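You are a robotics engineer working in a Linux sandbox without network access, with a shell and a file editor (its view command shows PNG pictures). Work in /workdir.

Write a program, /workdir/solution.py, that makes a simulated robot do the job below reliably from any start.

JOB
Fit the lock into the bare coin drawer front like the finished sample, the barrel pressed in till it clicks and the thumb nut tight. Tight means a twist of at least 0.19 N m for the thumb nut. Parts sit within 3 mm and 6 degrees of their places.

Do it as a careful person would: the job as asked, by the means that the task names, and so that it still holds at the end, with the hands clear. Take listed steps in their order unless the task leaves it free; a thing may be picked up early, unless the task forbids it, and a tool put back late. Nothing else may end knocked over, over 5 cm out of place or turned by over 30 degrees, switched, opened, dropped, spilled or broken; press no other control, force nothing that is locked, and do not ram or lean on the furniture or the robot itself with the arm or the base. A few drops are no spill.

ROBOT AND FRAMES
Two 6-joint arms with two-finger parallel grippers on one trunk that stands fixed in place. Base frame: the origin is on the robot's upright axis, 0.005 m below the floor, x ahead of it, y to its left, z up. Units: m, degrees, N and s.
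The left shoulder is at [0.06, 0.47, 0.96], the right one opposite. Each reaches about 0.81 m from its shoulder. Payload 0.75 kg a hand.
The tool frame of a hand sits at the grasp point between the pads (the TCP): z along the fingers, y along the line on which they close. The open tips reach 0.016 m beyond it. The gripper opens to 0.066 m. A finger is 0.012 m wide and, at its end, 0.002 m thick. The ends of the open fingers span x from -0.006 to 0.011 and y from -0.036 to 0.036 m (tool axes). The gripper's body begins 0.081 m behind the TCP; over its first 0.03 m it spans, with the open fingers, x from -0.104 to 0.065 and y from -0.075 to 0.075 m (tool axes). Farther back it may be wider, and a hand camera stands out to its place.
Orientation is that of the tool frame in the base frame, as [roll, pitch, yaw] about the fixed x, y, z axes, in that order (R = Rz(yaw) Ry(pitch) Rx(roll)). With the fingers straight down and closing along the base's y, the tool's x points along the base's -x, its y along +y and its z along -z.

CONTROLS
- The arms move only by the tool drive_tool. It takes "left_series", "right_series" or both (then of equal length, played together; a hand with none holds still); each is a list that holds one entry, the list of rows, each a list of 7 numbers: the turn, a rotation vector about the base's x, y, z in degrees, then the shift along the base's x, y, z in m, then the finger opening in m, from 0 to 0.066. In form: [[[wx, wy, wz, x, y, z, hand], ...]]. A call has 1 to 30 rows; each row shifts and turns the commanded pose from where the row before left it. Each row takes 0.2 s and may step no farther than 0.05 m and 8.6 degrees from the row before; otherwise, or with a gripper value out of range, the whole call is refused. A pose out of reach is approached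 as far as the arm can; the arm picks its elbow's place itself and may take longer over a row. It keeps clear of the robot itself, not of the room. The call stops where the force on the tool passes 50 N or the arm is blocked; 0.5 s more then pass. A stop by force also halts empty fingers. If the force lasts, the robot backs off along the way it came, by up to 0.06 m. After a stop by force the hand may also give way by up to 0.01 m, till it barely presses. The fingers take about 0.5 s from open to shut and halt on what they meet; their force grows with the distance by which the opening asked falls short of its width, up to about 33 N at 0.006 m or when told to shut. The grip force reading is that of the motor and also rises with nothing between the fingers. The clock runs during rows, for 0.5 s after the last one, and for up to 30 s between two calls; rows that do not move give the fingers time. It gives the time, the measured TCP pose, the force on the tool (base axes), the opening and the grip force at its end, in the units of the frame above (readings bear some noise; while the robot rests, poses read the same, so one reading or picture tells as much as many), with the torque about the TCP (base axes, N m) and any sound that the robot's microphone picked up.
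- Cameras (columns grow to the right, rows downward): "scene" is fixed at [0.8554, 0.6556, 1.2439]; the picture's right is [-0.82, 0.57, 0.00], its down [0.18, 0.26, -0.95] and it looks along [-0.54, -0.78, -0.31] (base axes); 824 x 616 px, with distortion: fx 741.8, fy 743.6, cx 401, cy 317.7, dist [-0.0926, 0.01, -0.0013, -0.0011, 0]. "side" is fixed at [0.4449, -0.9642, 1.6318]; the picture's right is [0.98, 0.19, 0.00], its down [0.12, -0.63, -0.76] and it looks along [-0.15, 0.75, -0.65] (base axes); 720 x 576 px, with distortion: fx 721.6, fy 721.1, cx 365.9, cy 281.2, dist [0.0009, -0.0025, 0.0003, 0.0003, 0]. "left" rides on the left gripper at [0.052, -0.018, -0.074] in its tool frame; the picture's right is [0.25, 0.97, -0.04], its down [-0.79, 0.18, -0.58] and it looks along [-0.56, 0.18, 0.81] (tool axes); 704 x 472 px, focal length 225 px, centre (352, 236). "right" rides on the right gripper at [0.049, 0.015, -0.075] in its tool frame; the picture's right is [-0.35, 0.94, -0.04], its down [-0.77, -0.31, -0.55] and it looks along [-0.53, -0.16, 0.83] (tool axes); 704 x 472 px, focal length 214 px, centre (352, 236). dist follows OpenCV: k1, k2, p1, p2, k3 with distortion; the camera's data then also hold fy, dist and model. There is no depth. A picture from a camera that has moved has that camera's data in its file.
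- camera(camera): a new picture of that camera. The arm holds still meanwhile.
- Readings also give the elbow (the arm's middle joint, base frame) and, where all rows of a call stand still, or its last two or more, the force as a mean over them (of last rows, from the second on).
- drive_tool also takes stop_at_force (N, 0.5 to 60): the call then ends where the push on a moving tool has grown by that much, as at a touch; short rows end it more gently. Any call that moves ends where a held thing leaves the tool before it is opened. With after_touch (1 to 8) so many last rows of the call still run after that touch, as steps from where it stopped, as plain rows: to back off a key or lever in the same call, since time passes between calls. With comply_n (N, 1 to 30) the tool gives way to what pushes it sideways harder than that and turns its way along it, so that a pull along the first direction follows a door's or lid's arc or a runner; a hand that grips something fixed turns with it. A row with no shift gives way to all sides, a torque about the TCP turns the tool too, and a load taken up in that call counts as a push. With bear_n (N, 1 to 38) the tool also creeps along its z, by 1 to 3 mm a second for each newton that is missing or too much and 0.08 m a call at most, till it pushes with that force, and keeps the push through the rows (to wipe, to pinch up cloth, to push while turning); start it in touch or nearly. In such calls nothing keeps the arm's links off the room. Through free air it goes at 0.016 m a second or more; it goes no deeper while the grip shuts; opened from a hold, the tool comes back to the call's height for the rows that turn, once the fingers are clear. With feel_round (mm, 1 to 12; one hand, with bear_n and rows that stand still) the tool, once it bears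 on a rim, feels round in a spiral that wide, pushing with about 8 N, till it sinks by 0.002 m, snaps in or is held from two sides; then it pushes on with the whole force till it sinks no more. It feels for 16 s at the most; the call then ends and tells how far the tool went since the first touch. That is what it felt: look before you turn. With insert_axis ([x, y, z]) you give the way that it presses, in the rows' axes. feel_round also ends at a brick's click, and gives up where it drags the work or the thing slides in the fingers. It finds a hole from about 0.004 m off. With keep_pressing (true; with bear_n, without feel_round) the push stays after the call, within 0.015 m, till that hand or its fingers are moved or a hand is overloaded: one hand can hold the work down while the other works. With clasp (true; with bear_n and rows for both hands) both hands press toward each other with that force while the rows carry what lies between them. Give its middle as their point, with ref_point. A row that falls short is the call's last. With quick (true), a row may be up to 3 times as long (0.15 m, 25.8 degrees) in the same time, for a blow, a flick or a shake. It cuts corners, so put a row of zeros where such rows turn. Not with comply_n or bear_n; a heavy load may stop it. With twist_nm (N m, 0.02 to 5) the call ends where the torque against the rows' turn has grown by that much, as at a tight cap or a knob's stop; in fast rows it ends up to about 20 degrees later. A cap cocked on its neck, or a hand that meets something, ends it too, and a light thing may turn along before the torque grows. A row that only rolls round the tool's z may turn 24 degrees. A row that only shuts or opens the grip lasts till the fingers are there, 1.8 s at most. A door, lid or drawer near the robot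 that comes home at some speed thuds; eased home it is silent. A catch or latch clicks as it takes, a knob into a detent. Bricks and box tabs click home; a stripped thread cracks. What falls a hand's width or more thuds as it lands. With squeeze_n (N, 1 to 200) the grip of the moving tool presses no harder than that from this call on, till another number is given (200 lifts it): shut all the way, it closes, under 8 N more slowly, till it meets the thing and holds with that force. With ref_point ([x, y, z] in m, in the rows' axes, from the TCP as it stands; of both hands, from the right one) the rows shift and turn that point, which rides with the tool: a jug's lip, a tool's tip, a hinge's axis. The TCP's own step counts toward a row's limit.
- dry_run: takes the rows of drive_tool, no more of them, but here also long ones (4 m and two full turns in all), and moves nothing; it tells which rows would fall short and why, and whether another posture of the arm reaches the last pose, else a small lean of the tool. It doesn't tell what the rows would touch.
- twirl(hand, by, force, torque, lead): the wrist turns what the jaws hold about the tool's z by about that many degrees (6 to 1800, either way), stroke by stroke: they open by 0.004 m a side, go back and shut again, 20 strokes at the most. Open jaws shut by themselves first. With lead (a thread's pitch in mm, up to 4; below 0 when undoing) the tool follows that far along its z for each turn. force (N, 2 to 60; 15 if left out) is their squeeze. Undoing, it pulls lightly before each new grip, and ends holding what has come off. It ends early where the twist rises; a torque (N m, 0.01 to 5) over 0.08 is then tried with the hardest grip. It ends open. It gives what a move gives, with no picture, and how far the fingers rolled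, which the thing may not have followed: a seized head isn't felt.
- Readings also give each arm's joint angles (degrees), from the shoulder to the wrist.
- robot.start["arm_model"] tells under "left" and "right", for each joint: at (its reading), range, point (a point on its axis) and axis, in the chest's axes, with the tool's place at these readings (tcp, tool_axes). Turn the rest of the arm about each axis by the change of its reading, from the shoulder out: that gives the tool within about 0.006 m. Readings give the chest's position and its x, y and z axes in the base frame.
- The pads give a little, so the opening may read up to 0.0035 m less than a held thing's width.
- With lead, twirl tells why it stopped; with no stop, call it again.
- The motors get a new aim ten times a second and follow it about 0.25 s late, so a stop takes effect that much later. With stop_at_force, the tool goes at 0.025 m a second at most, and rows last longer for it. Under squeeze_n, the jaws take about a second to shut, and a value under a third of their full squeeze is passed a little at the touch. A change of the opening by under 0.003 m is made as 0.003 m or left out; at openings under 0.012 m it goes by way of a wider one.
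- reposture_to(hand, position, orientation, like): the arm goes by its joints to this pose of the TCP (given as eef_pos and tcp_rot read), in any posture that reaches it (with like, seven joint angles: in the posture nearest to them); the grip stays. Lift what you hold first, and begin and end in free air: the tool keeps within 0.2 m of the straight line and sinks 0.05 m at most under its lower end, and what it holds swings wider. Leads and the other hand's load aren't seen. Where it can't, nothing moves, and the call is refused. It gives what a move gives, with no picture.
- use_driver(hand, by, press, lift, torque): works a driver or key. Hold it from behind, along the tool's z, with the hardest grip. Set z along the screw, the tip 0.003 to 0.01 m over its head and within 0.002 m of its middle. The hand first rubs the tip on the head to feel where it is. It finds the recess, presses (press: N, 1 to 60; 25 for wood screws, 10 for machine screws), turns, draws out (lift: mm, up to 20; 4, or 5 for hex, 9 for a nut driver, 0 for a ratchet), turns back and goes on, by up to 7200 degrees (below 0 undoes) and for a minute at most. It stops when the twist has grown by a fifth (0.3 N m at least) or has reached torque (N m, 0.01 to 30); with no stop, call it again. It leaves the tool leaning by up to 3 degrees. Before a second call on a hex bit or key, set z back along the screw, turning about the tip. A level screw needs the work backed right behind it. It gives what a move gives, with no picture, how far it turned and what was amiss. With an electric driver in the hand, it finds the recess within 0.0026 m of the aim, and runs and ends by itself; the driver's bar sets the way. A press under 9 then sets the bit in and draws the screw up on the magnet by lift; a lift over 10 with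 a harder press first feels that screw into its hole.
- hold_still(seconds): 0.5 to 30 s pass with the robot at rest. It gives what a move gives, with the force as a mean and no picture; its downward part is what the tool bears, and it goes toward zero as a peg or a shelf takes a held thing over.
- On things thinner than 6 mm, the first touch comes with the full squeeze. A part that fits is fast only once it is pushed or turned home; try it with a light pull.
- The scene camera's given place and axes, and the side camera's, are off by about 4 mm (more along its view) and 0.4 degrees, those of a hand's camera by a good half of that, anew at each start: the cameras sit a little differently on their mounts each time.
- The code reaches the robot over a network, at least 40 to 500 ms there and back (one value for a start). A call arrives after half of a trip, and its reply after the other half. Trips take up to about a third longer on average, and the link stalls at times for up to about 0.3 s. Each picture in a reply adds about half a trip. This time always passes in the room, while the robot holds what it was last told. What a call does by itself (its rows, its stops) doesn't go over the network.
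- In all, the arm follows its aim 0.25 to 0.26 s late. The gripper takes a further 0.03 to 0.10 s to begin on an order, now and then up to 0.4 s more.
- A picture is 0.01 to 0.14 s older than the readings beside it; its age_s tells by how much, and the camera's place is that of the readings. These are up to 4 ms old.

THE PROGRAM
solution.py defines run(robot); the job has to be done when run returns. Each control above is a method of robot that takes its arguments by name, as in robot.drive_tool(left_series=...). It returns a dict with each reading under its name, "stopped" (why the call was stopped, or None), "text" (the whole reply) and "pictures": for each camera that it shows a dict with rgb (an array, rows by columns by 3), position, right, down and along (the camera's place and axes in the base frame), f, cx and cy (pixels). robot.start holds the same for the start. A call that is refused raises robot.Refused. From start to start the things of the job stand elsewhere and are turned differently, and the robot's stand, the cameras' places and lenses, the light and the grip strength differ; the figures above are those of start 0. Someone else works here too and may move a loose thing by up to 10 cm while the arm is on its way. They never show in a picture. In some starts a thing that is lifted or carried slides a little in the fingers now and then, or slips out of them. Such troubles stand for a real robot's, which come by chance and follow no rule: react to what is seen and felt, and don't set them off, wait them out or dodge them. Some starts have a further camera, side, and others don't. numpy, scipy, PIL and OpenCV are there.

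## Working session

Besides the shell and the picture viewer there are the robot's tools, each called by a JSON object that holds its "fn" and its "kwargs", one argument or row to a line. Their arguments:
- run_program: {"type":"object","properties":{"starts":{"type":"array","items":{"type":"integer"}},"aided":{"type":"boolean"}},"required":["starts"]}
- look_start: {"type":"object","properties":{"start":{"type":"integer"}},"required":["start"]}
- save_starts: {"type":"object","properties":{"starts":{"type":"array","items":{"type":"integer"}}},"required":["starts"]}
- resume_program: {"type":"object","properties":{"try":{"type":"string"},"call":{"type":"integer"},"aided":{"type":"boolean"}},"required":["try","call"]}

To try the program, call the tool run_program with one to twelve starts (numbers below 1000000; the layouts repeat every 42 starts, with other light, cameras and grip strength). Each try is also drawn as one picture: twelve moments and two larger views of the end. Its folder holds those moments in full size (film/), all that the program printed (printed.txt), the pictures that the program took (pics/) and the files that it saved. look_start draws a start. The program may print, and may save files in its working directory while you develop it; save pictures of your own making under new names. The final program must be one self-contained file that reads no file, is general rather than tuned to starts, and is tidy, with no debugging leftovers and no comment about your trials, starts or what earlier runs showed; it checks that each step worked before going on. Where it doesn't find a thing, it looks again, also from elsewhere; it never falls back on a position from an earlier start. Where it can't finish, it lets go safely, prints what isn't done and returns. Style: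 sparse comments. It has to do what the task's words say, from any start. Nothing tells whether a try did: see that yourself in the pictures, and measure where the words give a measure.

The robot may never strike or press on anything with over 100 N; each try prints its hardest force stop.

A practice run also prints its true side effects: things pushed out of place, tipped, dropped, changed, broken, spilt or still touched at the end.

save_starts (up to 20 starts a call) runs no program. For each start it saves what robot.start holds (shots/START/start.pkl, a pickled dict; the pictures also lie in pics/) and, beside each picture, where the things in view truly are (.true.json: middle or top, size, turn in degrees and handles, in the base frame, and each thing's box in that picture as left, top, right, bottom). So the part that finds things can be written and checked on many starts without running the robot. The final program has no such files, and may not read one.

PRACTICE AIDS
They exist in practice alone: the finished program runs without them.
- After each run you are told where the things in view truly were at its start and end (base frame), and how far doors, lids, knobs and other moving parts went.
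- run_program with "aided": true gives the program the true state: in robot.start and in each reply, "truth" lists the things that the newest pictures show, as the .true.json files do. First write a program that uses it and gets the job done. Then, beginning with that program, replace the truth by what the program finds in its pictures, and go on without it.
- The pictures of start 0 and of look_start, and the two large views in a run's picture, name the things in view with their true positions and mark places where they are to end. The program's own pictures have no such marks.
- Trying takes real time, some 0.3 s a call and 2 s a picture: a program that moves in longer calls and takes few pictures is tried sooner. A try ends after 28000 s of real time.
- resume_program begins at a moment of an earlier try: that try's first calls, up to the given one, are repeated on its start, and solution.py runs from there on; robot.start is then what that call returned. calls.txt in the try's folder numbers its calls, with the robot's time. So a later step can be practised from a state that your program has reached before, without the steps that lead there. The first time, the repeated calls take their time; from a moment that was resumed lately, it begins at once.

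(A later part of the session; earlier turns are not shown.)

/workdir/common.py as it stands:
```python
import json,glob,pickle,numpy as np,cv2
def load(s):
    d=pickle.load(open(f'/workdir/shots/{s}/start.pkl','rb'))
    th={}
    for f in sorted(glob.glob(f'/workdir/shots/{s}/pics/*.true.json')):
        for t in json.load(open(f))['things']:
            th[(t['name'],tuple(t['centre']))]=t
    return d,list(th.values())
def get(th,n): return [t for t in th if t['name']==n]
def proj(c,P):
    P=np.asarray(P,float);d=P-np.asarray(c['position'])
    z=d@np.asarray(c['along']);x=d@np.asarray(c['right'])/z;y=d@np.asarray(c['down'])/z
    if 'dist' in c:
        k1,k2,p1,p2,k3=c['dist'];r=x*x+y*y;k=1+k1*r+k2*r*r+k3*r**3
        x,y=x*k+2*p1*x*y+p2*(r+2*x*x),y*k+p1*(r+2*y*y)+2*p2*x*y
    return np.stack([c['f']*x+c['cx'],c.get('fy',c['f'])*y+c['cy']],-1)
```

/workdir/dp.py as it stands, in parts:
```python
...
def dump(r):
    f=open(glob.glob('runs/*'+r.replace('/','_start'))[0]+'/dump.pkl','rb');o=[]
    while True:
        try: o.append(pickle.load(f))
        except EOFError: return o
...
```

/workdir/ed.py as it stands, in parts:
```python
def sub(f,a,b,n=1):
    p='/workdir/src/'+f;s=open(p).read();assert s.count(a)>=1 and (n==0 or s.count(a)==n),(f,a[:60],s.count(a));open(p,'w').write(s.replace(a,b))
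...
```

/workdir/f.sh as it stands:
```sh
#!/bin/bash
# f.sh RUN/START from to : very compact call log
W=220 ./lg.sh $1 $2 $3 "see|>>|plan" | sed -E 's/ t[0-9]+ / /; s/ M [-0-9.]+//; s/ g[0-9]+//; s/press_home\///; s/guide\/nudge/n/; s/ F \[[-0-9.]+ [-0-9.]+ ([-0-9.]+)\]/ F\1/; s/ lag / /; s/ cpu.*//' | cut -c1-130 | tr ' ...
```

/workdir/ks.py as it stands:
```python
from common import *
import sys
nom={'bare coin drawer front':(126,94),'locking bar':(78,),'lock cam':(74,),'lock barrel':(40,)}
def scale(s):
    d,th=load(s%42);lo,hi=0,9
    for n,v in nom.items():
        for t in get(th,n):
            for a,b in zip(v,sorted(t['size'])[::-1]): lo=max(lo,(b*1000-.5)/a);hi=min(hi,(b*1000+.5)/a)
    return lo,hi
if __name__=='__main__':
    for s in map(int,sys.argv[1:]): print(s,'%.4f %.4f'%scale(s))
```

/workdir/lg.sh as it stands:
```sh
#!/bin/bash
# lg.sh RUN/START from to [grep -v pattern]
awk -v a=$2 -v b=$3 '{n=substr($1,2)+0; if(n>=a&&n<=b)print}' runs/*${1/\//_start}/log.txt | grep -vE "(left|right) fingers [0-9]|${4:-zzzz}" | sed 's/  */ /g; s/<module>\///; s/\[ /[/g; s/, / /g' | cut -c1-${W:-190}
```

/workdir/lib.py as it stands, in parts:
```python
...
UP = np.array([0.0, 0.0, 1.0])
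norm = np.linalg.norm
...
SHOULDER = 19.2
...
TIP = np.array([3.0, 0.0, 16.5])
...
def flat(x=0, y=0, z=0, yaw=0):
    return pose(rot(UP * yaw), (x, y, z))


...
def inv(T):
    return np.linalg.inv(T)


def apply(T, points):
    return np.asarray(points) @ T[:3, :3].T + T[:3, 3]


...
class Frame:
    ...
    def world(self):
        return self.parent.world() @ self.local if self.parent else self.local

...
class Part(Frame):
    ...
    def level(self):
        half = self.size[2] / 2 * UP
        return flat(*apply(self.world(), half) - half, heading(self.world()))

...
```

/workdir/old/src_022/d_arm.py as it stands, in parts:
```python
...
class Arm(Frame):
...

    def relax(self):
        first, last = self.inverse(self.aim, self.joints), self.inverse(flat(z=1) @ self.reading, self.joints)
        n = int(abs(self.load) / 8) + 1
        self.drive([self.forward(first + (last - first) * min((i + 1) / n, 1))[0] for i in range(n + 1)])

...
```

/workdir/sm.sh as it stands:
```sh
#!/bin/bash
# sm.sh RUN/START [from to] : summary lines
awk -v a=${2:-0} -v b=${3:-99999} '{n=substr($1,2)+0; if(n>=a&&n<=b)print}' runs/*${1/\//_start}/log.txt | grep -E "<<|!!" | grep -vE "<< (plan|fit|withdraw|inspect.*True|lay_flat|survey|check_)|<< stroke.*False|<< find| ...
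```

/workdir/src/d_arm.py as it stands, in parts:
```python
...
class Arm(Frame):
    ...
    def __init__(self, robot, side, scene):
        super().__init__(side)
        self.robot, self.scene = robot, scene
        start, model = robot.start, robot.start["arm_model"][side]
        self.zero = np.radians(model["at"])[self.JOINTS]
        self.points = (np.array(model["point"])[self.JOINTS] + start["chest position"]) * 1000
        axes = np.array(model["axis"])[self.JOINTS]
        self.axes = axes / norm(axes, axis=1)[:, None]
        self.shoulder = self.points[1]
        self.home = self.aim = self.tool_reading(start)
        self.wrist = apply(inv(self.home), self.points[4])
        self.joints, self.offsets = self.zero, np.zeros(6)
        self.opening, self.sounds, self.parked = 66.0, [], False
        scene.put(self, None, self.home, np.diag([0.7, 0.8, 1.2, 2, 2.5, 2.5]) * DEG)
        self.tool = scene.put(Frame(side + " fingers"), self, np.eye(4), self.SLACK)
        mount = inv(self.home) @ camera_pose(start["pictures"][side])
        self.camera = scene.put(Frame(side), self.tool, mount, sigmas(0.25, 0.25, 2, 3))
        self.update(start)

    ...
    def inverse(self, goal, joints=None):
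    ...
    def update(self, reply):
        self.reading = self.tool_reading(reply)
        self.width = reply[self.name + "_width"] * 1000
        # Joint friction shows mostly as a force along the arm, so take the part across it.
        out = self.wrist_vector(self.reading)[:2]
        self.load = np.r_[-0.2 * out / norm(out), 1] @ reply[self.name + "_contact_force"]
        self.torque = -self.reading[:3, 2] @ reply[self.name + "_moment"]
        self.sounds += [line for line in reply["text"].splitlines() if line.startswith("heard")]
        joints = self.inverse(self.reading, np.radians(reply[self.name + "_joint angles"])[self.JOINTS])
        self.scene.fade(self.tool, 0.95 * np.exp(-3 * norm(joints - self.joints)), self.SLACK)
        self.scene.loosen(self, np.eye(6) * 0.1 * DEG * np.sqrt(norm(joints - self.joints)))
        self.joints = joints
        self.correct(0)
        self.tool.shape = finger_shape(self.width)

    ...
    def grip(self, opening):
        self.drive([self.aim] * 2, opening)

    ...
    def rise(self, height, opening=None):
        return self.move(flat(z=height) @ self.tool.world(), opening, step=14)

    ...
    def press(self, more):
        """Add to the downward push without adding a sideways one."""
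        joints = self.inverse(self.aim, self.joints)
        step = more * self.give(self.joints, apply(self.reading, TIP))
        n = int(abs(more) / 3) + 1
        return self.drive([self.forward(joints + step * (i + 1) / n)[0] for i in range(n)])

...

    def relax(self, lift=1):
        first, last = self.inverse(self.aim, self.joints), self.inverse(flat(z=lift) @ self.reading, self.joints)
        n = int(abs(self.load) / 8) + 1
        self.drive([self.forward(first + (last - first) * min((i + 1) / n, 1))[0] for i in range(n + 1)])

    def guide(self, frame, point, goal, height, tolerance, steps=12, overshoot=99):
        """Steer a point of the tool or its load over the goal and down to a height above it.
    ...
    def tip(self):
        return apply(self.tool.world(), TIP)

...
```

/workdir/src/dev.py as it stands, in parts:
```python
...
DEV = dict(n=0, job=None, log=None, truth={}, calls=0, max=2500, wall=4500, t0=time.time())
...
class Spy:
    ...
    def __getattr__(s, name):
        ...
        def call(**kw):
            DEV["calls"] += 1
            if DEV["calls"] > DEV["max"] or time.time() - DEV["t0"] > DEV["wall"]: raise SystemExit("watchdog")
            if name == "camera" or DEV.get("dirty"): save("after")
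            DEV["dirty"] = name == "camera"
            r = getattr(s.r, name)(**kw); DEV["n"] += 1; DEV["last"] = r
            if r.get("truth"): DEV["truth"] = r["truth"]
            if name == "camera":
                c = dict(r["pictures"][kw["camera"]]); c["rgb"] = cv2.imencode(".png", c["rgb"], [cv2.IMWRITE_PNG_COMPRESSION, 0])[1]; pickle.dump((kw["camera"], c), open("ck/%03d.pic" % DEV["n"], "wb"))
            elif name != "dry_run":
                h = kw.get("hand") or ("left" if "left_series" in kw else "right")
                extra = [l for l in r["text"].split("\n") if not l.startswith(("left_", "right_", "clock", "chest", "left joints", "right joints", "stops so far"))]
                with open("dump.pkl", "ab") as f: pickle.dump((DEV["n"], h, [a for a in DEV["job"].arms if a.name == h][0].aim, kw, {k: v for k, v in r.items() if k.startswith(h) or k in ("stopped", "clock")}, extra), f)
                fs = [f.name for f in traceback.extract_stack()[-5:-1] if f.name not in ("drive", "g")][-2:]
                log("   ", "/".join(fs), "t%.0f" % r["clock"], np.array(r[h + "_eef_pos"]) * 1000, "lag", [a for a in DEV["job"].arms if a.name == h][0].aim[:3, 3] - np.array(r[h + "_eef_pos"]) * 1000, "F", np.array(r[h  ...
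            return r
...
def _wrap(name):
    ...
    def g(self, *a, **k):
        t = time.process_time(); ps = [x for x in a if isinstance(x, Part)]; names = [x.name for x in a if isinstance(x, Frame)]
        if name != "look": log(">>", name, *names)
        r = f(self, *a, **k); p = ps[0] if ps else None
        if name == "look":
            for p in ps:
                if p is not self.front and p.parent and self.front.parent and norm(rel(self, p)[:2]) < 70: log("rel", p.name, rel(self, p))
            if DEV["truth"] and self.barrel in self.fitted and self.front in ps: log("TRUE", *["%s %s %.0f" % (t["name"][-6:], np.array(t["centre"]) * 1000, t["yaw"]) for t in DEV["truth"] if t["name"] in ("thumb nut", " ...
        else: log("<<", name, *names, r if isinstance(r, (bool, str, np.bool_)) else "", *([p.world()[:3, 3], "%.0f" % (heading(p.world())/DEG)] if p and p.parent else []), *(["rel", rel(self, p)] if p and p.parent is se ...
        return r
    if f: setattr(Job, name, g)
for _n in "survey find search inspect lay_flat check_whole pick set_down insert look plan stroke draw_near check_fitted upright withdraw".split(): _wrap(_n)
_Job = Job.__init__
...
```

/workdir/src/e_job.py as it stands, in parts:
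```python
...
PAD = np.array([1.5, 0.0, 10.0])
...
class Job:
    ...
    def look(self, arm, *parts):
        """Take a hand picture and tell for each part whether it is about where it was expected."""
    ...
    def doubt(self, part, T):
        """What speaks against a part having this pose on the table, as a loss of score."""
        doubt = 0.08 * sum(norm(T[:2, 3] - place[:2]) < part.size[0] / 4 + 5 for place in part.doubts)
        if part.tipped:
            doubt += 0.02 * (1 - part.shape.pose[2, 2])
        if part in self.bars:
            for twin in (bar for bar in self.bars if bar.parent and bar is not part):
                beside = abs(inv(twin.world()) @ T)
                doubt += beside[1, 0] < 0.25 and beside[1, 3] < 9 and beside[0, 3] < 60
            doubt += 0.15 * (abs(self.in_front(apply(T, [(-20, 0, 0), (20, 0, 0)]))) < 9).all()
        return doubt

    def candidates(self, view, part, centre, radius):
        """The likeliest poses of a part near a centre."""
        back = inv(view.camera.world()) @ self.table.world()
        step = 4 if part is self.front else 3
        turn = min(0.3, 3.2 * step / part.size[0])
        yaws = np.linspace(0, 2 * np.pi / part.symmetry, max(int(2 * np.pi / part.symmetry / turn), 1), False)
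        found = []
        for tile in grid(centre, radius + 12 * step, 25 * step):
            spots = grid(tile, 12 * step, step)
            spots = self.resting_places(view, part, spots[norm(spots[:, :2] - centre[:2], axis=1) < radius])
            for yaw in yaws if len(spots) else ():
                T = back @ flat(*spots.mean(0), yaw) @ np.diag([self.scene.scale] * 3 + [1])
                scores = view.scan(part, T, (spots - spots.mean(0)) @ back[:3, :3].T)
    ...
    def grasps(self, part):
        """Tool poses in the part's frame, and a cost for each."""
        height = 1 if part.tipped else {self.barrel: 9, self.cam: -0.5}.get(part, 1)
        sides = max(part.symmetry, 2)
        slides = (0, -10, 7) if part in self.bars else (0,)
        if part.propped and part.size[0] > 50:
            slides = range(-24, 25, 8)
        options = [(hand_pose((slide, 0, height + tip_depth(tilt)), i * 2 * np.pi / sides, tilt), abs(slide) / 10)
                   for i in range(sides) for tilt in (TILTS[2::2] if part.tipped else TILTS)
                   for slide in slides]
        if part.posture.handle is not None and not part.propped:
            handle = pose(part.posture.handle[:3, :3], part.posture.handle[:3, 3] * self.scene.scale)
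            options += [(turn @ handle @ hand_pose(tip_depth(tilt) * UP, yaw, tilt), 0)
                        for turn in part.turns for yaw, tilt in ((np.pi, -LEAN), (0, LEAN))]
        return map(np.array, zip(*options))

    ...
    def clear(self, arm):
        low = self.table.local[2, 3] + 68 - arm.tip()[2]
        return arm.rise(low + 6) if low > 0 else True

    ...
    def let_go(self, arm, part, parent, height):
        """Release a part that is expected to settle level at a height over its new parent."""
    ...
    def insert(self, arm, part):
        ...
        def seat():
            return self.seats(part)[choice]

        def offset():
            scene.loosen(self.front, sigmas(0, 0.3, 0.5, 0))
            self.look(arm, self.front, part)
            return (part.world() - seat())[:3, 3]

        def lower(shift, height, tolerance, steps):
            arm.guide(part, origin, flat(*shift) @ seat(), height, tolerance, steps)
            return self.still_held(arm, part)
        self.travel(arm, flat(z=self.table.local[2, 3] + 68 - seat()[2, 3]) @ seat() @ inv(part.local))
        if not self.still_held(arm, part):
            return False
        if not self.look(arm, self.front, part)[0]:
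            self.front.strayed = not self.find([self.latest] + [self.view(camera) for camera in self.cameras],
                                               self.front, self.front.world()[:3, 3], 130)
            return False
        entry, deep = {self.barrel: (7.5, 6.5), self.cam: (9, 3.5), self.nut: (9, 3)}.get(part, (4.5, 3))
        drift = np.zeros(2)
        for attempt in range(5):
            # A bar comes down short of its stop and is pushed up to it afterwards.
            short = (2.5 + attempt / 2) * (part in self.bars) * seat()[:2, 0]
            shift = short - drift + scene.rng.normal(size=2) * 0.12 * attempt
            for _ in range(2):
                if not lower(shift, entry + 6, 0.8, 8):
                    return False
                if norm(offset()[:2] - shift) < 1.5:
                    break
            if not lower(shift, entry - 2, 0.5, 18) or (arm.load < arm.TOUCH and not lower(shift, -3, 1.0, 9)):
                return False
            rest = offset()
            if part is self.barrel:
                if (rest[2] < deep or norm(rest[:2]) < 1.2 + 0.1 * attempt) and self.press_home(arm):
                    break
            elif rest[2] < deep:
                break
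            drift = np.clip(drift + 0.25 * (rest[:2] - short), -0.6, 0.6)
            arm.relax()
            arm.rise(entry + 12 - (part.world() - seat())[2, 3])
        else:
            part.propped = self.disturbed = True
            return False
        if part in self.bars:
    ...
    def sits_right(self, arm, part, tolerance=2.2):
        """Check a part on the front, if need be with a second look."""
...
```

```bash
cd /workdir && cat runs/*/log.txt | grep -o "'heard[^']*'" | sort | uniq -c; cat ed.py
python - <<'EOF'
from ed import *
sub('e_job.py','''                if (rest[2] < deep or norm(rest[:2]) < 1.2 + 0.1 * attempt) and self.press_home(arm):
                    break
''','''                centred = rest[2] < deep or norm(rest[:2]) < 1.2 + 0.1 * attempt
                if arm.clicked or (centred and (self.press_home(arm) or offset()[2] < 4.5)):
                    break
''')
sub('e_job.py','''        if part in self.bars:
            arm.relax(7)
            if not lower(-1.5 * seat()[:2, 0], 3, 1.0, 7):
                return False
        self.let_go(arm, part, self.front, (inv(self.front.world()) @ seat())[2, 3])
        arm.rise(15, 60)
        return self.sits_right(arm, part) or part is self.barrel

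    def press_home(self, arm):
        arm.sounds.clear()
        start = arm.tip()
        for _ in range(20):
            stopped = arm.press(3)
            if any("snap" in sound or "click" in sound for sound in arm.sounds):
                return True
            if stopped or arm.load > 40 or norm((arm.tip() - start)[:2]) > 8:
                break
        return False
''','''        for _ in range(2 if part in self.bars else 0):
            if rest @ seat()[:3, 0] > -0.5:
                arm.relax()
                if not lower(-1.5 * seat()[:2, 0], rest[2], 1.0, 6):
                    return False
                rest = offset()
        grasp = inv(part.local)
        self.let_go(arm, part, self.front, (inv(self.front.world()) @ seat())[2, 3])
        arm.rise(15, 60)
        seated = self.sits_right(arm, part)
        if part is self.barrel:
            return arm.clicked or (not part.strayed and self.press_shoulders(arm, grasp))
        return seated

    def press_home(self, arm):
        start = arm.tip()
        for _ in range(20):
            if arm.clicked or arm.load > 40 or norm((arm.tip() - start)[:2]) > 8 or arm.press(3):
                break
        arm.relax()
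        return arm.clicked

    def press_shoulders(self, arm, grasp):
        """Press on the barrel from above where it stands in its hole."""
        for _ in range(2):
            goal = self.barrel.level() @ flat(z=SHOULDER - apply(grasp, TIP)[2]) @ grasp
            arm.guide(arm.tool, PAD, goal, 14, 1.2)
            arm.grip(15 * self.scene.scale)
            arm.guide(arm.tool, PAD, goal, -5, 0.8, 20)
            self.press_home(arm)
            arm.grip(30)
            arm.rise(35)
            if arm.clicked or not all(self.look(arm, self.front, self.barrel)):
                break
        return arm.clicked
''')
sub('e_job.py','''        drift = np.zeros(2)
''','''        drift, arm.clicked = np.zeros(2), False
''')
sub('e_job.py','{self.barrel: 9, self.cam: -0.5}','{self.barrel: 11.5, self.cam: -0.5}')
sub('d_arm.py','self.opening, self.sounds, self.parked = 66.0, [], False','self.opening, self.clicked, self.parked = 66.0, False, False')
sub('d_arm.py','''        self.sounds += [line for line in reply["text"].splitlines() if line.startswith("heard")]
''','''        self.clicked |= any(line.startswith("heard") and ("snap" in line or "click" in line)
                            for line in reply["text"].splitlines())
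''')
sub('d_arm.py','''    def relax(self, lift=1):
        first, last = self.inverse(self.aim, self.joints), self.inverse(flat(z=lift) @ self.reading, self.joints)''','''    def relax(self):
        first, last = self.inverse(self.aim, self.joints), self.inverse(flat(z=1) @ self.reading, self.joints)''')
sub('dev.py','''            if r.get("truth"): DEV["truth"] = r["truth"]
''','''            if r.get("truth"):
                DEV["truth"] = r["truth"]
                if name == "camera": pickle.dump((DEV["n"], [t for t in r["truth"] if "lock" in t["name"] or "nut" in t["name"] or "front" in t["name"] or "parts tray" in t["name"]]), open("truth.pkl", "ab"))
''')
sub('dev.py','''if DEV["truth"] and self.barrel in self.fitted and self.front in ps:''','''if DEV["truth"] and self.nut in self.fitted and self.front in ps:''')
sub('dev.py','draw_near check_fitted','draw_near press_shoulders check_fitted')
EOF
cat rp.py; for s in 8:80 20:82 13:85 33:54 27:47 2:62; do python rp.py 026/${s%:*} 2>&1 | tail -1 >/dev/null; done; ./f.sh 026/8 66 81
```

```text
      1 'heard: pop'
     24 'heard: snap'
      1 'heard: thud'
      2 'heard: thud, thud'
def sub(f,a,b,n=1):
    p='/workdir/src/'+f;s=open(p).read();assert s.count(a)>=1 and (n==0 or s.count(a)==n),(f,a[:60],s.count(a));open(p,'w').write(s.replace(a,b))
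def between(f,a,b,new):
    p='/workdir/src/'+f;s=open(p).read();assert s.count(a)==1,(a,s.count(a));i=s.index(a);j=s.index(b,i+1) if b else len(s);open(p,'w').write(s[:i]+new+s[j:])
"""rp.py RUN/START ck part last : fingertip corners in the part's frame for calls ck+1..last"""
import sys,glob
from lib import *
def dumps(run):
    f=open(f'runs/{run}/dump.pkl','rb');o={}
    for _ in range(5000):
        try: d=pickle.load(f);o[d[0]]=d
        except EOFError: break
    return o
if __name__=='__main__':
    run=glob.glob('runs/*'+sys.argv[1].replace('/','_start'))[0][5:];n,i,m=map(int,sys.argv[2:5])
    j=restore(f'runs/{run}/ck/{n:03d}.pkl');D=dumps(run);p=j.parts[i]
    for c in range(n+1,m+1):
        if c in D:
            _,h,aim,kw,r,ex=D[c];a=j.arms[h=='right'];a.update({**r,'text':''});T=inv(p.world())@a.tool.world()
            print(c,apply(T,[(7.5,0,16.5),(-1.5,0,16.5)]).ravel(),'load %.1f'%a.load)
#66 n [397.3 -10.1 904.3] [0.5 0.3 12.1] F1.0 w33.0 #67 n [396.2 -9.1 900.6] [1.6 -0.5 12.8] F-0.3 w33.0 #69 n [396.9 -9.9 884.7] [1.3 0.1 9.5] F0.6 w33.0 #70 n [397.1 -9.3 883.1] [0.9 -0.0 7.9] F0.4 w33.0 #71 n [396.7 -9.0 881.9] [0.9 -0.3 6.1] F-2.6 w33.0 #72 n [397.0 -9.5 882.0] [0.5 0.0 3.0] F1.8 w33.0 #73 n [396.8 -8.8 882.5] [0.4 -0.5 -0.5] F-2.3 w33.0 #74 n [396.9 -9.2 882.0] [0.2 -0.4 -3.0] F0.4 w33.0 #75 n [396.8 -9.1 878.7] [0.1 -0.6 -2.7] F0.4 w33.0 #76 n [397.5 -11.1 878.2] [-0.8 1.3 -5.2] F3.4 w33.0 #77 n [397.2 -11.0 876.3] [-1.1 2.4 -6.3] F3.1 w33.0 #78 n [394.8 -7.7 867.8] [0.8 0.3 -0.5] F2.2 w33.0 #79 n [395.7 -9.3 873.2] [1.1 0.9 -1.9] F-0.3 w33.0 #80 reach_for/grip [395.2 -10.4 873.1] [1.6 2.0 -1.8] F3.5 w19.5 #81 rise/move [396.8 -11.7 945.0] [-0.9 0.7 6.2] F2.1 w19.5 #81 << pick left barrel True [399.6 -8.8 923.5] 46 
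```

```bash
cd /workdir && grep -H "heard: pop" runs/*/log.txt | cut -c1-220; python rp.py 026/8 68 0 80 2>&1 | tail -4; python fake.py 14 5 2>&1 | tail -5
```

```text
runs/013_start56/log.txt:#546     <module>/run/turn t426 [ 449.2 -187.0  901.9] F [-2.6 -1.8  4.6] M [-0.19, -0.13, 0.02] w22.1 g33 !! None ['right hand out of reach, approached as far as the arm can: row 1 (row 1: joint
77 [-0.7  3.5 11.6 -0.7 -5.4 12.6] load 3.0
78 [-0.1  7.7  3.2 -0.1 -1.2  4.1] load 0.7
79 [-0.6  5.9  8.6 -0.6 -3.0  9.5] load 2.4
80 [-1.8  5.5  8.5 -1.8 -3.5  9.4] load 2.7
The lock is fitted and its nut is tight.
14 438 3s Rp Ri Rp Ri Rp Ri Rp Ri Rp Ri ~x8
The lock is fitted and its nut is tight.
5 573 5s D[465. 116.]-17 Rp12 Rs12 Lp6 Li6 Rp12 Rs12 Lp12 Li12 Rp20 Rs20 Lp12 Li12 Rp12 Rs12 Lp12 Li12 Rp6 Rs6 Lp12 Li12 ~x8
```

```bash
cd /workdir && grep -E "heard" runs/013_start56/log.txt | sed -E 's/ +/ /g; s/right hand out.*heard/heard/' | cut -c1-200 | head; ./lg.sh 013/56 538 552 | cut -c1-130
```

```text
#546 <module>/run/turn t426 [ 449.2 -187.0 901.9] F [-2.6 -1.8 4.6] M [-0.19, -0.13, 0.02] w22.1 g33 !! None ['heard: pop']
#538 run/turn t422 [449.6 -187.1 900.1] F [14.1 13.4 44.2] M [0.02 -0.06 0.27] w22.1 g33 !! None ['right hand out of reach approac
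#539 see right front 0.55 d [0.0 -0.1 0.0] [0.8 -0.0 -0.2] k0.927
#539 see right nut 0.43 d [-0.4 0.2 0.0] [-0.1 -0.1 0.1] k0.927
#539 rel [9.7 0.7 35.0 31.2 -9.0 122.4] front -101.3 [450.2 -172.1] tip [8.9 7.2 34.1] roll 175 lag [0.0 0.0 0.0] [(0.899 16.0 31)
#540 run/turn t423 [449.6 -187.3 900.0] F [11.8 13.5 44.9] M [0.04 -0.06 0.22] w22.1 g33 !! None ['right hand out of reach approac
#541 see right front 0.53 d [-0.0 -0.1 -0.0] [0.1 0.0 -0.1] k0.927
#541 see right nut 0.45 d [-0.4 0.2 0.0] [-0.0 -0.1 0.1] k0.927
#541 rel [9.9 0.8 35.0 31.0 -8.8 122.2] front -101.3 [450.2 -172.2] tip [9.0 7.2 34.2] roll 175 lag [0.0 0.0 0.0] [(0.899 16.0 31)
#542 run/turn t424 [449.5 -187.5 899.9] F [15.0 13.5 46.4] M [0.07 0.03 0.35] w22.1 g33 !! None ['right hand out of reach approach
#543 see right front 0.54 d [0.0 -0.0 0.1] [0.2 0.0 -0.1] k0.927
#543 see right nut 0.47 d [-0.4 0.2 0.0] [-0.1 -0.1 0.0] k0.927
#543 rel [10.0 0.6 34.9 31.1 -8.3 121.8] front -101.2 [450.2 -172.3] tip [9.1 7.1 34.1] roll 175 lag [0.0 0.0 0.0] [(0.899 15.0 32
#544 run/turn t425 [449.1 -187.3 900.8] F [-3.0 -1.0 3.2] M [-0.46 -0.17 -0.24] w22.1 g33 !! stopped in row 2 (right hand): the fo
#545 see right front 0.55 d [0.0 0.0 -0.1] [0.0 -0.4 0.3] k0.927
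#545 see right nut 0.47 d [-0.4 0.2 0.0] [-0.0 0.0 0.1] k0.927
#545 rel [9.8 0.7 35.8 31.2 -8.0 121.5] front -101.3 [449.7 -172.3] tip [8.8 7.2 34.9] roll 175 lag [0.0 0.0 0.0] [(0.9 15.0 31)]
#546 run/turn t426 [449.2 -187.0 901.9] F [-2.6 -1.8 4.6] M [-0.19 -0.13 0.02] w22.1 g33 !! None ['right hand out of reach approac
#547 see right front 0.55 d [0.0 0.0 -0.2] [-0.2 0.5 0.2] k0.927
#547 see right nut 0.47 d [-0.3 0.1 -0.0] [-0.0 -0.0 0.0] k0.927
#547 rel [9.7 0.3 36.8 31.0 -7.9 121.5] front -101.5 [450.1 -172.2] tip [8.7 6.8 35.9] roll 175 lag [0.0 0.0 0.0] [(0.901 15.0 31)
#548 run/turn t427 [449.4 -186.9 901.9] F [3.3 -0.1 4.5] M [-0.26 0.1 0.2] w22.1 g33 !! None ['right hand out of reach approached 
#549 see right front 0.57 d [0.0 -0.0 0.0] [-0.2 0.2 0.1] k0.927
#549 see right nut 0.46 d [-0.2 0.1 -0.0] [-0.0 -0.1 0.0] k0.927
#549 rel [9.9 0.3 36.8 31.2 -7.7 121.1] front -101.5 [450.4 -171.9] tip [8.8 6.9 35.8] roll 175 lag [0.0 0.0 0.0] [(0.901 14.0 32)
#550 run/turn t429 [449.5 -187.1 901.8] F [6.2 0.8 5.9] M [-0.2 0.09 0.22] w22.1 g33 !! None ['right hand out of reach approached 
#551 see right front 0.54 d [-0.0 -0.0 -0.1] [-0.1 0.1 0.0] k0.926
#551 see right nut 0.44 d [-0.1 0.1 -0.0] [-0.0 -0.0 0.0] k0.926
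#551 rel [10.1 0.5 36.8 31.7 -7.3 120.3] front -101.6 [450.5 -171.9] tip [9.0 7.0 35.7] roll 175 lag [0.0 0.0 0.0] [(0.901 14.0 32
#552 run/turn t430 [449.4 -187.3 901.7] F [5.1 1.7 5.3] M [-0.16 0.0 0.18] w22.1 g33 !! None ['right hand out of reach approached 
```

{"fn": "run_program", "kwargs": {
  "starts": [3,4,9,10,16,17,18,23,8],
  "aided": true
}}

```text
start 3: the program ran to its end; ended at 1331 s after 1106 calls; force stops 1, the hardest at 54 N; side effects: none; picture: runs/028_start3/film.png
truly, at the start (base frame, m): 
truly, at the end (base frame, m): 
The lock is fitted and its nut is tight.

start 4: the program ran to its end; ended at 926 s after 783 calls; force stops 0; side effects: none; picture: runs/028_start4/film.png
truly, at the start (base frame, m): bare coin drawer front middle [0.47, 0.174, 0.865], turned -81.0 degrees; locking bar middle [0.43, 0.003, 0.871], turned -57.0 degrees; locking bar middle [0.49, 0.006, 0.871], turned -113.0 degrees; lock cam middle [0.438, -0.136, 0.87], turned 113.0 degrees; lock barrel middle [0.465, -0.074, 0.88], turned -126.0 degrees; thumb nut middle [0.389, -0.072, 0.867], turned -20.0 degrees; lock sample middle [0.419, 0.37, 0.885], turned -95.0 degrees; room key card middle [0.579, 0.276, 0.856], turned -49.0 degrees; green parts tray middle [0.449, -0.05, 0.862], turned -95.0 degrees; laundry token middle [0.639, 0.124, 0.861], turned 175.0 degrees; dollar coin middle [0.63, 0.09, 0.861], turned 118.0 degrees; laundry token middle [0.621, 0.05, 0.861], turned 103.0 degrees; room key card middle [0.592, 0.431, 0.856], turned -91.0 degrees; quarter coin middle [0.669, 0.121, 0.861], turned 96.0 degrees; laundry token middle [0.634, 0.023, 0.861], turned -116.0 degrees; quarter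 coin middle [0.662, 0.089, 0.861], turned 11.0 degrees
truly, at the end (base frame, m): bare coin drawer front middle [0.467, 0.181, 0.865], turned -87.0 degrees; locking bar middle [0.497, 0.149, 0.879], turned -87.0 degrees; locking bar middle [0.436, 0.211, 0.879], turned 94.0 degrees; lock cam middle [0.467, 0.18, 0.884], turned -88.0 degrees; lock barrel middle [0.466, 0.18, 0.881], turned 2.0 degrees; thumb nut middle [0.466, 0.179, 0.894], turned 8.0 degrees; lock sample middle [0.419, 0.37, 0.885], turned -95.0 degrees; room key card middle [0.579, 0.276, 0.856], turned -49.0 degrees; room key card middle [0.592, 0.431, 0.856], turned -91.0 degrees; green parts tray middle [0.449, -0.049, 0.862], turned -95.0 degrees
The lock is fitted and its nut is tight.

start 9: the program ran to its end; ended at 987 s after 865 calls; force stops 0; side effects: none; picture: runs/028_start9/film.png
truly, at the start (base frame, m): bare coin drawer front middle [0.464, 0.088, 0.862], turned -85.0 degrees; locking bar middle [0.366, -0.1, 0.868], turned -127.0 degrees; locking bar middle [0.453, -0.112, 0.868], turned -108.0 degrees; lock cam middle [0.4, -0.243, 0.87], turned -120.0 degrees; lock barrel middle [0.448, -0.21, 0.877], turned 172.0 degrees; thumb nut middle [0.378, -0.176, 0.865], turned -123.0 degrees; green parts tray middle [0.406, -0.165, 0.862], turned -93.0 degrees; lock sample middle [0.465, 0.317, 0.881], turned -75.0 degrees; laundry token middle [0.607, -0.119, 0.859], turned 89.0 degrees; laundry token middle [0.609, -0.068, 0.859], turned 95.0 degrees; laundry token middle [0.617, -0.094, 0.859], turned -125.0 degrees; laundry token middle [0.642, -0.129, 0.859], turned -56.0 degrees; room key card middle [0.599, 0.117, 0.855], turned -119.0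 degrees; dollar coin middle [0.623, -0.034, 0.859], turned 109.0 degrees; quarter coin middle [0.639, -0.066, 0.859], turned 125.0 degrees; coin tray middle [0.649, -0.068, 0.861], turned 78.0 degrees
truly, at the end (base frame, m): bare coin drawer front middle [0.472, 0.089, 0.862], turned -114.0 degrees; locking bar middle [0.462, 0.127, 0.875], turned 66.0 degrees; locking bar middle [0.483, 0.05, 0.875], turned -114.0 degrees; lock cam middle [0.472, 0.088, 0.88], turned 63.0 degrees; lock barrel middle [0.472, 0.088, 0.878], turned -116.0 degrees; thumb nut middle [0.471, 0.088, 0.889], turned 128.0 degrees; lock sample middle [0.465, 0.317, 0.881], turned -75.0 degrees; green parts tray middle [0.41, -0.16, 0.862], turned -93.0 degrees; room key card middle [0.621, 0.319, 0.855], turned -70.0 degrees
The lock is fitted and its nut is tight.

start 10: the program ran to its end; ended at 2949 s after 2460 calls; force stops 0; side effects: none; picture: runs/028_start10/film.png
truly, at the start (base frame, m): 
truly, at the end (base frame, m): 
The lock is fitted and its nut is tight.

start 16: the program ran to its end; ended at 1066 s after 784 calls; force stops 0; side effects: none; picture: runs/028_start16/film.png
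truly, at the start (base frame, m): bare coin drawer front middle [0.466, 0.163, 0.863], turned -123.0 degrees; locking bar middle [0.374, -0.049, 0.869], turned 97.0 degrees; locking bar middle [0.43, -0.019, 0.869], turned 100.0 degrees; lock cam middle [0.414, -0.173, 0.87], turned 90.0 degrees; lock barrel middle [0.438, -0.092, 0.878], turned 96.0 degrees; thumb nut middle [0.373, -0.13, 0.866], turned -172.0 degrees; green parts tray middle [0.411, -0.096, 0.862], turned -88.0 degrees; lock sample middle [0.416, 0.369, 0.882], turned -80.0 degrees; room key card middle [0.603, 0.239, 0.856], turned -76.0 degrees; dollar coin middle [0.621, 0.054, 0.861], turned 119.0 degrees; laundry token middle [0.63, 0.085, 0.861], turned 176.0 degrees; laundry token middle [0.613, 0.017, 0.861], turned 104.0 degrees; laundry token middle [0.619, -0.035, 0.861], turned 98.0 degrees; laundry token middle [0.626, -0.008, 0.861], turned -115.0 degrees; quarter coin middle [0.642, 0.024, 0.861], turned 134.0 degrees; quarter coin middle [0.659, 0.083, 0.861], turned 97.0 degrees
truly, at the end (base frame, m): bare coin drawer front middle [0.467, 0.169, 0.863], turned -149.0 degrees; locking bar middle [0.479, 0.205, 0.877], turned 31.0 degrees; locking bar middle [0.454, 0.131, 0.877], turned -149.0 degrees; lock cam middle [0.466, 0.168, 0.88], turned -149.0 degrees; lock barrel middle [0.467, 0.169, 0.878], turned 120.0 degrees; thumb nut middle [0.467, 0.169, 0.89], turned 102.0 degrees; lock sample middle [0.416, 0.369, 0.882], turned -80.0 degrees; green parts tray middle [0.412, -0.096, 0.862], turned -88.0 degrees; room key card middle [0.595, 0.424, 0.856], turned 87.0 degrees; room key card middle [0.603, 0.239, 0.856], turned -76.0 degrees
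The lock is fitted and its nut is tight.

start 17: the program ran to its end; ended at 420 s after 273 calls; force stops 0; side effects: none; picture: runs/028_start17/film.png
truly, at the start (base frame, m): 
truly, at the end (base frame, m): 
Stopped: the barrel was not found. Still to do: fit the barrel, fit the bar, fit the bar, fit the cam, fit the nut, tighten the nut and check the lock

start 18: the program ran to its end; ended at 1188 s after 788 calls; force stops 0; side effects: none; picture: runs/028_start18/film.png
truly, at the start (base frame, m): bare coin drawer front middle [0.436, 0.151, 0.875], turned -74.0 degrees; locking bar middle [0.391, -0.052, 0.881], turned -84.0 degrees; locking bar middle [0.455, -0.073, 0.881], turned 10.0 degrees; lock cam middle [0.443, -0.213, 0.882], turned -114.0 degrees; lock barrel middle [0.461, -0.149, 0.89], turned 178.0 degrees; thumb nut middle [0.384, -0.142, 0.877], turned -42.0 degrees; lock sample middle [0.364, 0.341, 0.893], turned -74.0 degrees; green parts tray middle [0.43, -0.129, 0.874], turned -82.0 degrees; room key card middle [0.544, 0.209, 0.867], turned -74.0 degrees; dollar coin middle [0.582, 0.063, 0.872], turned 126.0 degrees; laundry token middle [0.586, 0.097, 0.871], turned -177.0 degrees; laundry token middle [0.578, 0.023, 0.871], turned 111.0 degrees; laundry token middle [0.594, -0.001, 0.871], turned -108.0 degrees; room key card middle [0.532, 0.318, 0.867], turned -128.0 degrees; quarter coin middle [0.606, 0.034, 0.871], turned 141.0 degrees; quarter coin middle [0.613, 0.067, 0.871], turned 19.0 degrees
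truly, at the end (base frame, m): bare coin drawer front middle [0.437, 0.164, 0.875], turned -92.0 degrees; locking bar middle [0.461, 0.133, 0.888], turned -92.0 degrees; locking bar middle [0.413, 0.194, 0.888], turned 88.0 degrees; lock cam middle [0.437, 0.164, 0.892], turned -91.0 degrees; lock barrel middle [0.437, 0.164, 0.889], turned -93.0 degrees; thumb nut middle [0.437, 0.164, 0.901], turned 18.0 degrees; lock sample middle [0.364, 0.341, 0.893], turned -74.0 degrees; room key card middle [0.532, 0.318, 0.867], turned -128.0 degrees; green parts tray middle [0.43, -0.129, 0.874], turned -83.0 degrees; room key card middle [0.544, 0.209, 0.867], turned -74.0 degrees; dosing cup middle [0.615, 0.417, 0.902], turned 48.0 degrees
The lock is fitted and its nut is tight.

start 23: the program ran to its end; ended at 912 s after 797 calls; force stops 0; side effects: none; picture: runs/028_start23/film.png
truly, at the start (base frame, m): bare coin drawer front middle [0.469, 0.019, 0.871], turned -81.0 degrees; locking bar middle [0.452, -0.148, 0.877], turned 21.0 degrees; locking bar middle [0.505, -0.138, 0.877], turned 90.0 degrees; lock cam middle [0.493, -0.268, 0.878], turned -89.0 degrees; lock barrel middle [0.501, -0.202, 0.886], turned -171.0 degrees; thumb nut middle [0.437, -0.214, 0.874], turned 91.0 degrees; green parts tray middle [0.483, -0.192, 0.87], turned -86.0 degrees; lock sample middle [0.437, 0.259, 0.89], turned -103.0 degrees; laundry token middle [0.654, -0.091, 0.868], turned 114.0 degrees; laundry token middle [0.668, -0.141, 0.868], turned 108.0 degrees; laundry token middle [0.671, -0.113, 0.868], turned -106.0 degrees; dollar coin middle [0.656, -0.055, 0.868], turned 129.0 degrees; laundry token middle [0.659, -0.023, 0.868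], turned -174.0 degrees; quarter coin middle [0.682, -0.08, 0.868], turned 144.0 degrees; room key card middle [0.664, 0.12, 0.864], turned -118.0 degrees; coin tray middle [0.693, -0.078, 0.87], turned 97.0 degrees
truly, at the end (base frame, m): bare coin drawer front middle [0.425, 0.088, 0.871], turned -88.0 degrees; locking bar middle [0.451, 0.058, 0.884], turned -88.0 degrees; locking bar middle [0.398, 0.116, 0.884], turned 93.0 degrees; lock cam middle [0.425, 0.087, 0.888], turned 91.0 degrees; lock barrel middle [0.425, 0.087, 0.886], turned -89.0 degrees; thumb nut middle [0.425, 0.087, 0.898], turned 56.0 degrees; lock sample middle [0.437, 0.259, 0.89], turned -103.0 degrees; green parts tray middle [0.483, -0.193, 0.87], turned -86.0 degrees; room key card middle [0.642, 0.286, 0.864], turned -108.0 degrees
The lock is fitted and its nut is tight.

start 8: the program ran to its end; ended at 1123 s after 948 calls; force stops 0; side effects: none; picture: runs/028_start8/film.png
truly, at the start (base frame, m): bare coin drawer front middle [0.478, 0.078, 0.861], turned -92.0 degrees; locking bar middle [0.426, -0.175, 0.867], turned -98.0 degrees; locking bar middle [0.492, -0.135, 0.867], turned 98.0 degrees; lock cam middle [0.499, -0.286, 0.867], turned 109.0 degrees; lock barrel middle [0.51, -0.209, 0.877], turned 103.0 degrees; thumb nut middle [0.462, -0.228, 0.863], turned -176.0 degrees; lock sample middle [0.458, 0.263, 0.881], turned -71.0 degrees; green parts tray middle [0.477, -0.21, 0.859], turned -76.0 degrees; room key card middle [0.598, 0.217, 0.853], turned -85.0 degrees; room key card middle [0.634, 0.096, 0.853], turned -71.0 degrees; laundry token middle [0.631, -0.103, 0.857], turned 108.0 degrees; laundry token middle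 [0.641, -0.157, 0.857], turned 102.0 degrees; laundry token middle [0.647, -0.128, 0.857], turned -112.0 degrees; dollar coin middle [0.638, -0.065, 0.857], turned 123.0 degrees
truly, at the end (base frame, m): bare coin drawer front middle [0.436, 0.1, 0.861], turned -90.0 degrees; locking bar middle [0.409, 0.133, 0.875], turned 90.0 degrees; locking bar middle [0.463, 0.068, 0.875], turned -91.0 degrees; lock cam middle [0.436, 0.1, 0.88], turned -91.0 degrees; lock barrel middle [0.436, 0.1, 0.877], turned 177.0 degrees; thumb nut middle [0.437, 0.1, 0.89], turned -119.0 degrees; lock sample middle [0.458, 0.265, 0.881], turned -72.0 degrees; green parts tray middle [0.479, -0.211, 0.859], turned -76.0 degrees; room key card middle [0.598, 0.217, 0.853], turned -85.0 degrees; dosing cup middle [0.668, 0.274, 0.887], turned 41.0 degrees
The lock is fitted and its nut is tight.
```

```bash
cd /workdir; paste - - < tmp/mem.txt | sort -n | tail -2; N=30 ./sm.sh 028/17; ./lg.sh 028/17 0 20 "see|/" | cut -c1-110 | head -40
```

```text
1490	1.10
1515	0.31
#21 rise/move !! SLIP #22 pick R barrel False #26 inspect barrel False [404.5 -262.4 861.1] -141 TIPPED1 #31 inspect barrel False [401.3 -259.0 861.1] -138 TIPPED1 #54 inspect barrel False [401.3 -258.3 861.0] -134 TIPPED1 #58 search barrel [404.3 -262.3 861.0] -141 TIPPED1 TRUE 396,-257,864 y-50 t90 #76 pick R barrel #84 down R barrel #89 search barrel [356.4 -58.1 856.0] -180 TIPPED1 TRUE 339,-49,861 y2 t90 #108 rise/move !! SLIP #110 pick L barrel False #115 search barrel [358.6 -48.7 856.0] -180 TIPPED1 TRUE 350,-45,861 y1 t90 #135 pick R barrel #144 down R barrel #144 insert R barrel False [408.1 -238.2 860.9] 179 TIPPED1 #148 search barrel [421.6 -238.6 860.7] 179 TRUE 424,-235,864 y180 t0 #178 pick R barrel False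 #182 search barrel [416.5 -236.5 860.5] -23 TRUE 420,-234,864 y68 t0 #189 pick R barrel False #195 search barrel [386.4 -174.8 860.6] -16 TRUE 389,-172,864 y75 t0 #212 rise/move !! SLIP #213 pick R barrel False #217 inspect barrel False [364.4 -170.2 861.3] 167 TIPPED1 #226 inspect barrel False [363.9 -170.3 860.2] 170 TIPPED1 PROP8 #247 inspect barrel False [364.6 -171.8 861.3] 167 TIPPED1 #256 inspect barrel False [363.8 -170.9 860.1] 170 TIPPED1 PROP8 
#0 >> survey
#0 >> find sample
#0 << find sample True [396.3 285.8 860.7] 0 cpu 0.6
#0 >> find front
#0 << find front True [375.1 89.9 857.7] 81 cpu 5.0
#8 >> find nut
#8 << find nut True [373.9 -254.2 860.3] 1 cpu 0.2
#8 >> find barrel
#8 << find barrel True [426.2 -246.9 861.3] 40 cpu 0.2
#8 >> find cam
#8 << find cam True [406.0 -314.0 869.8] 21 cpu 0.5
#8 >> find bar
#8 << find bar True [346.5 -152.7 861.3] -103 cpu 0.9
#8 >> find bar
#8 << find bar True [418.1 -144.1 861.2] -83 cpu 0.9
#8 << survey cpu 9.6
#8 >> plan barrel
#8 << plan barrel [424.0 -246.1 861.3] 40 cpu 0.1
#8 >> pick right barrel
```

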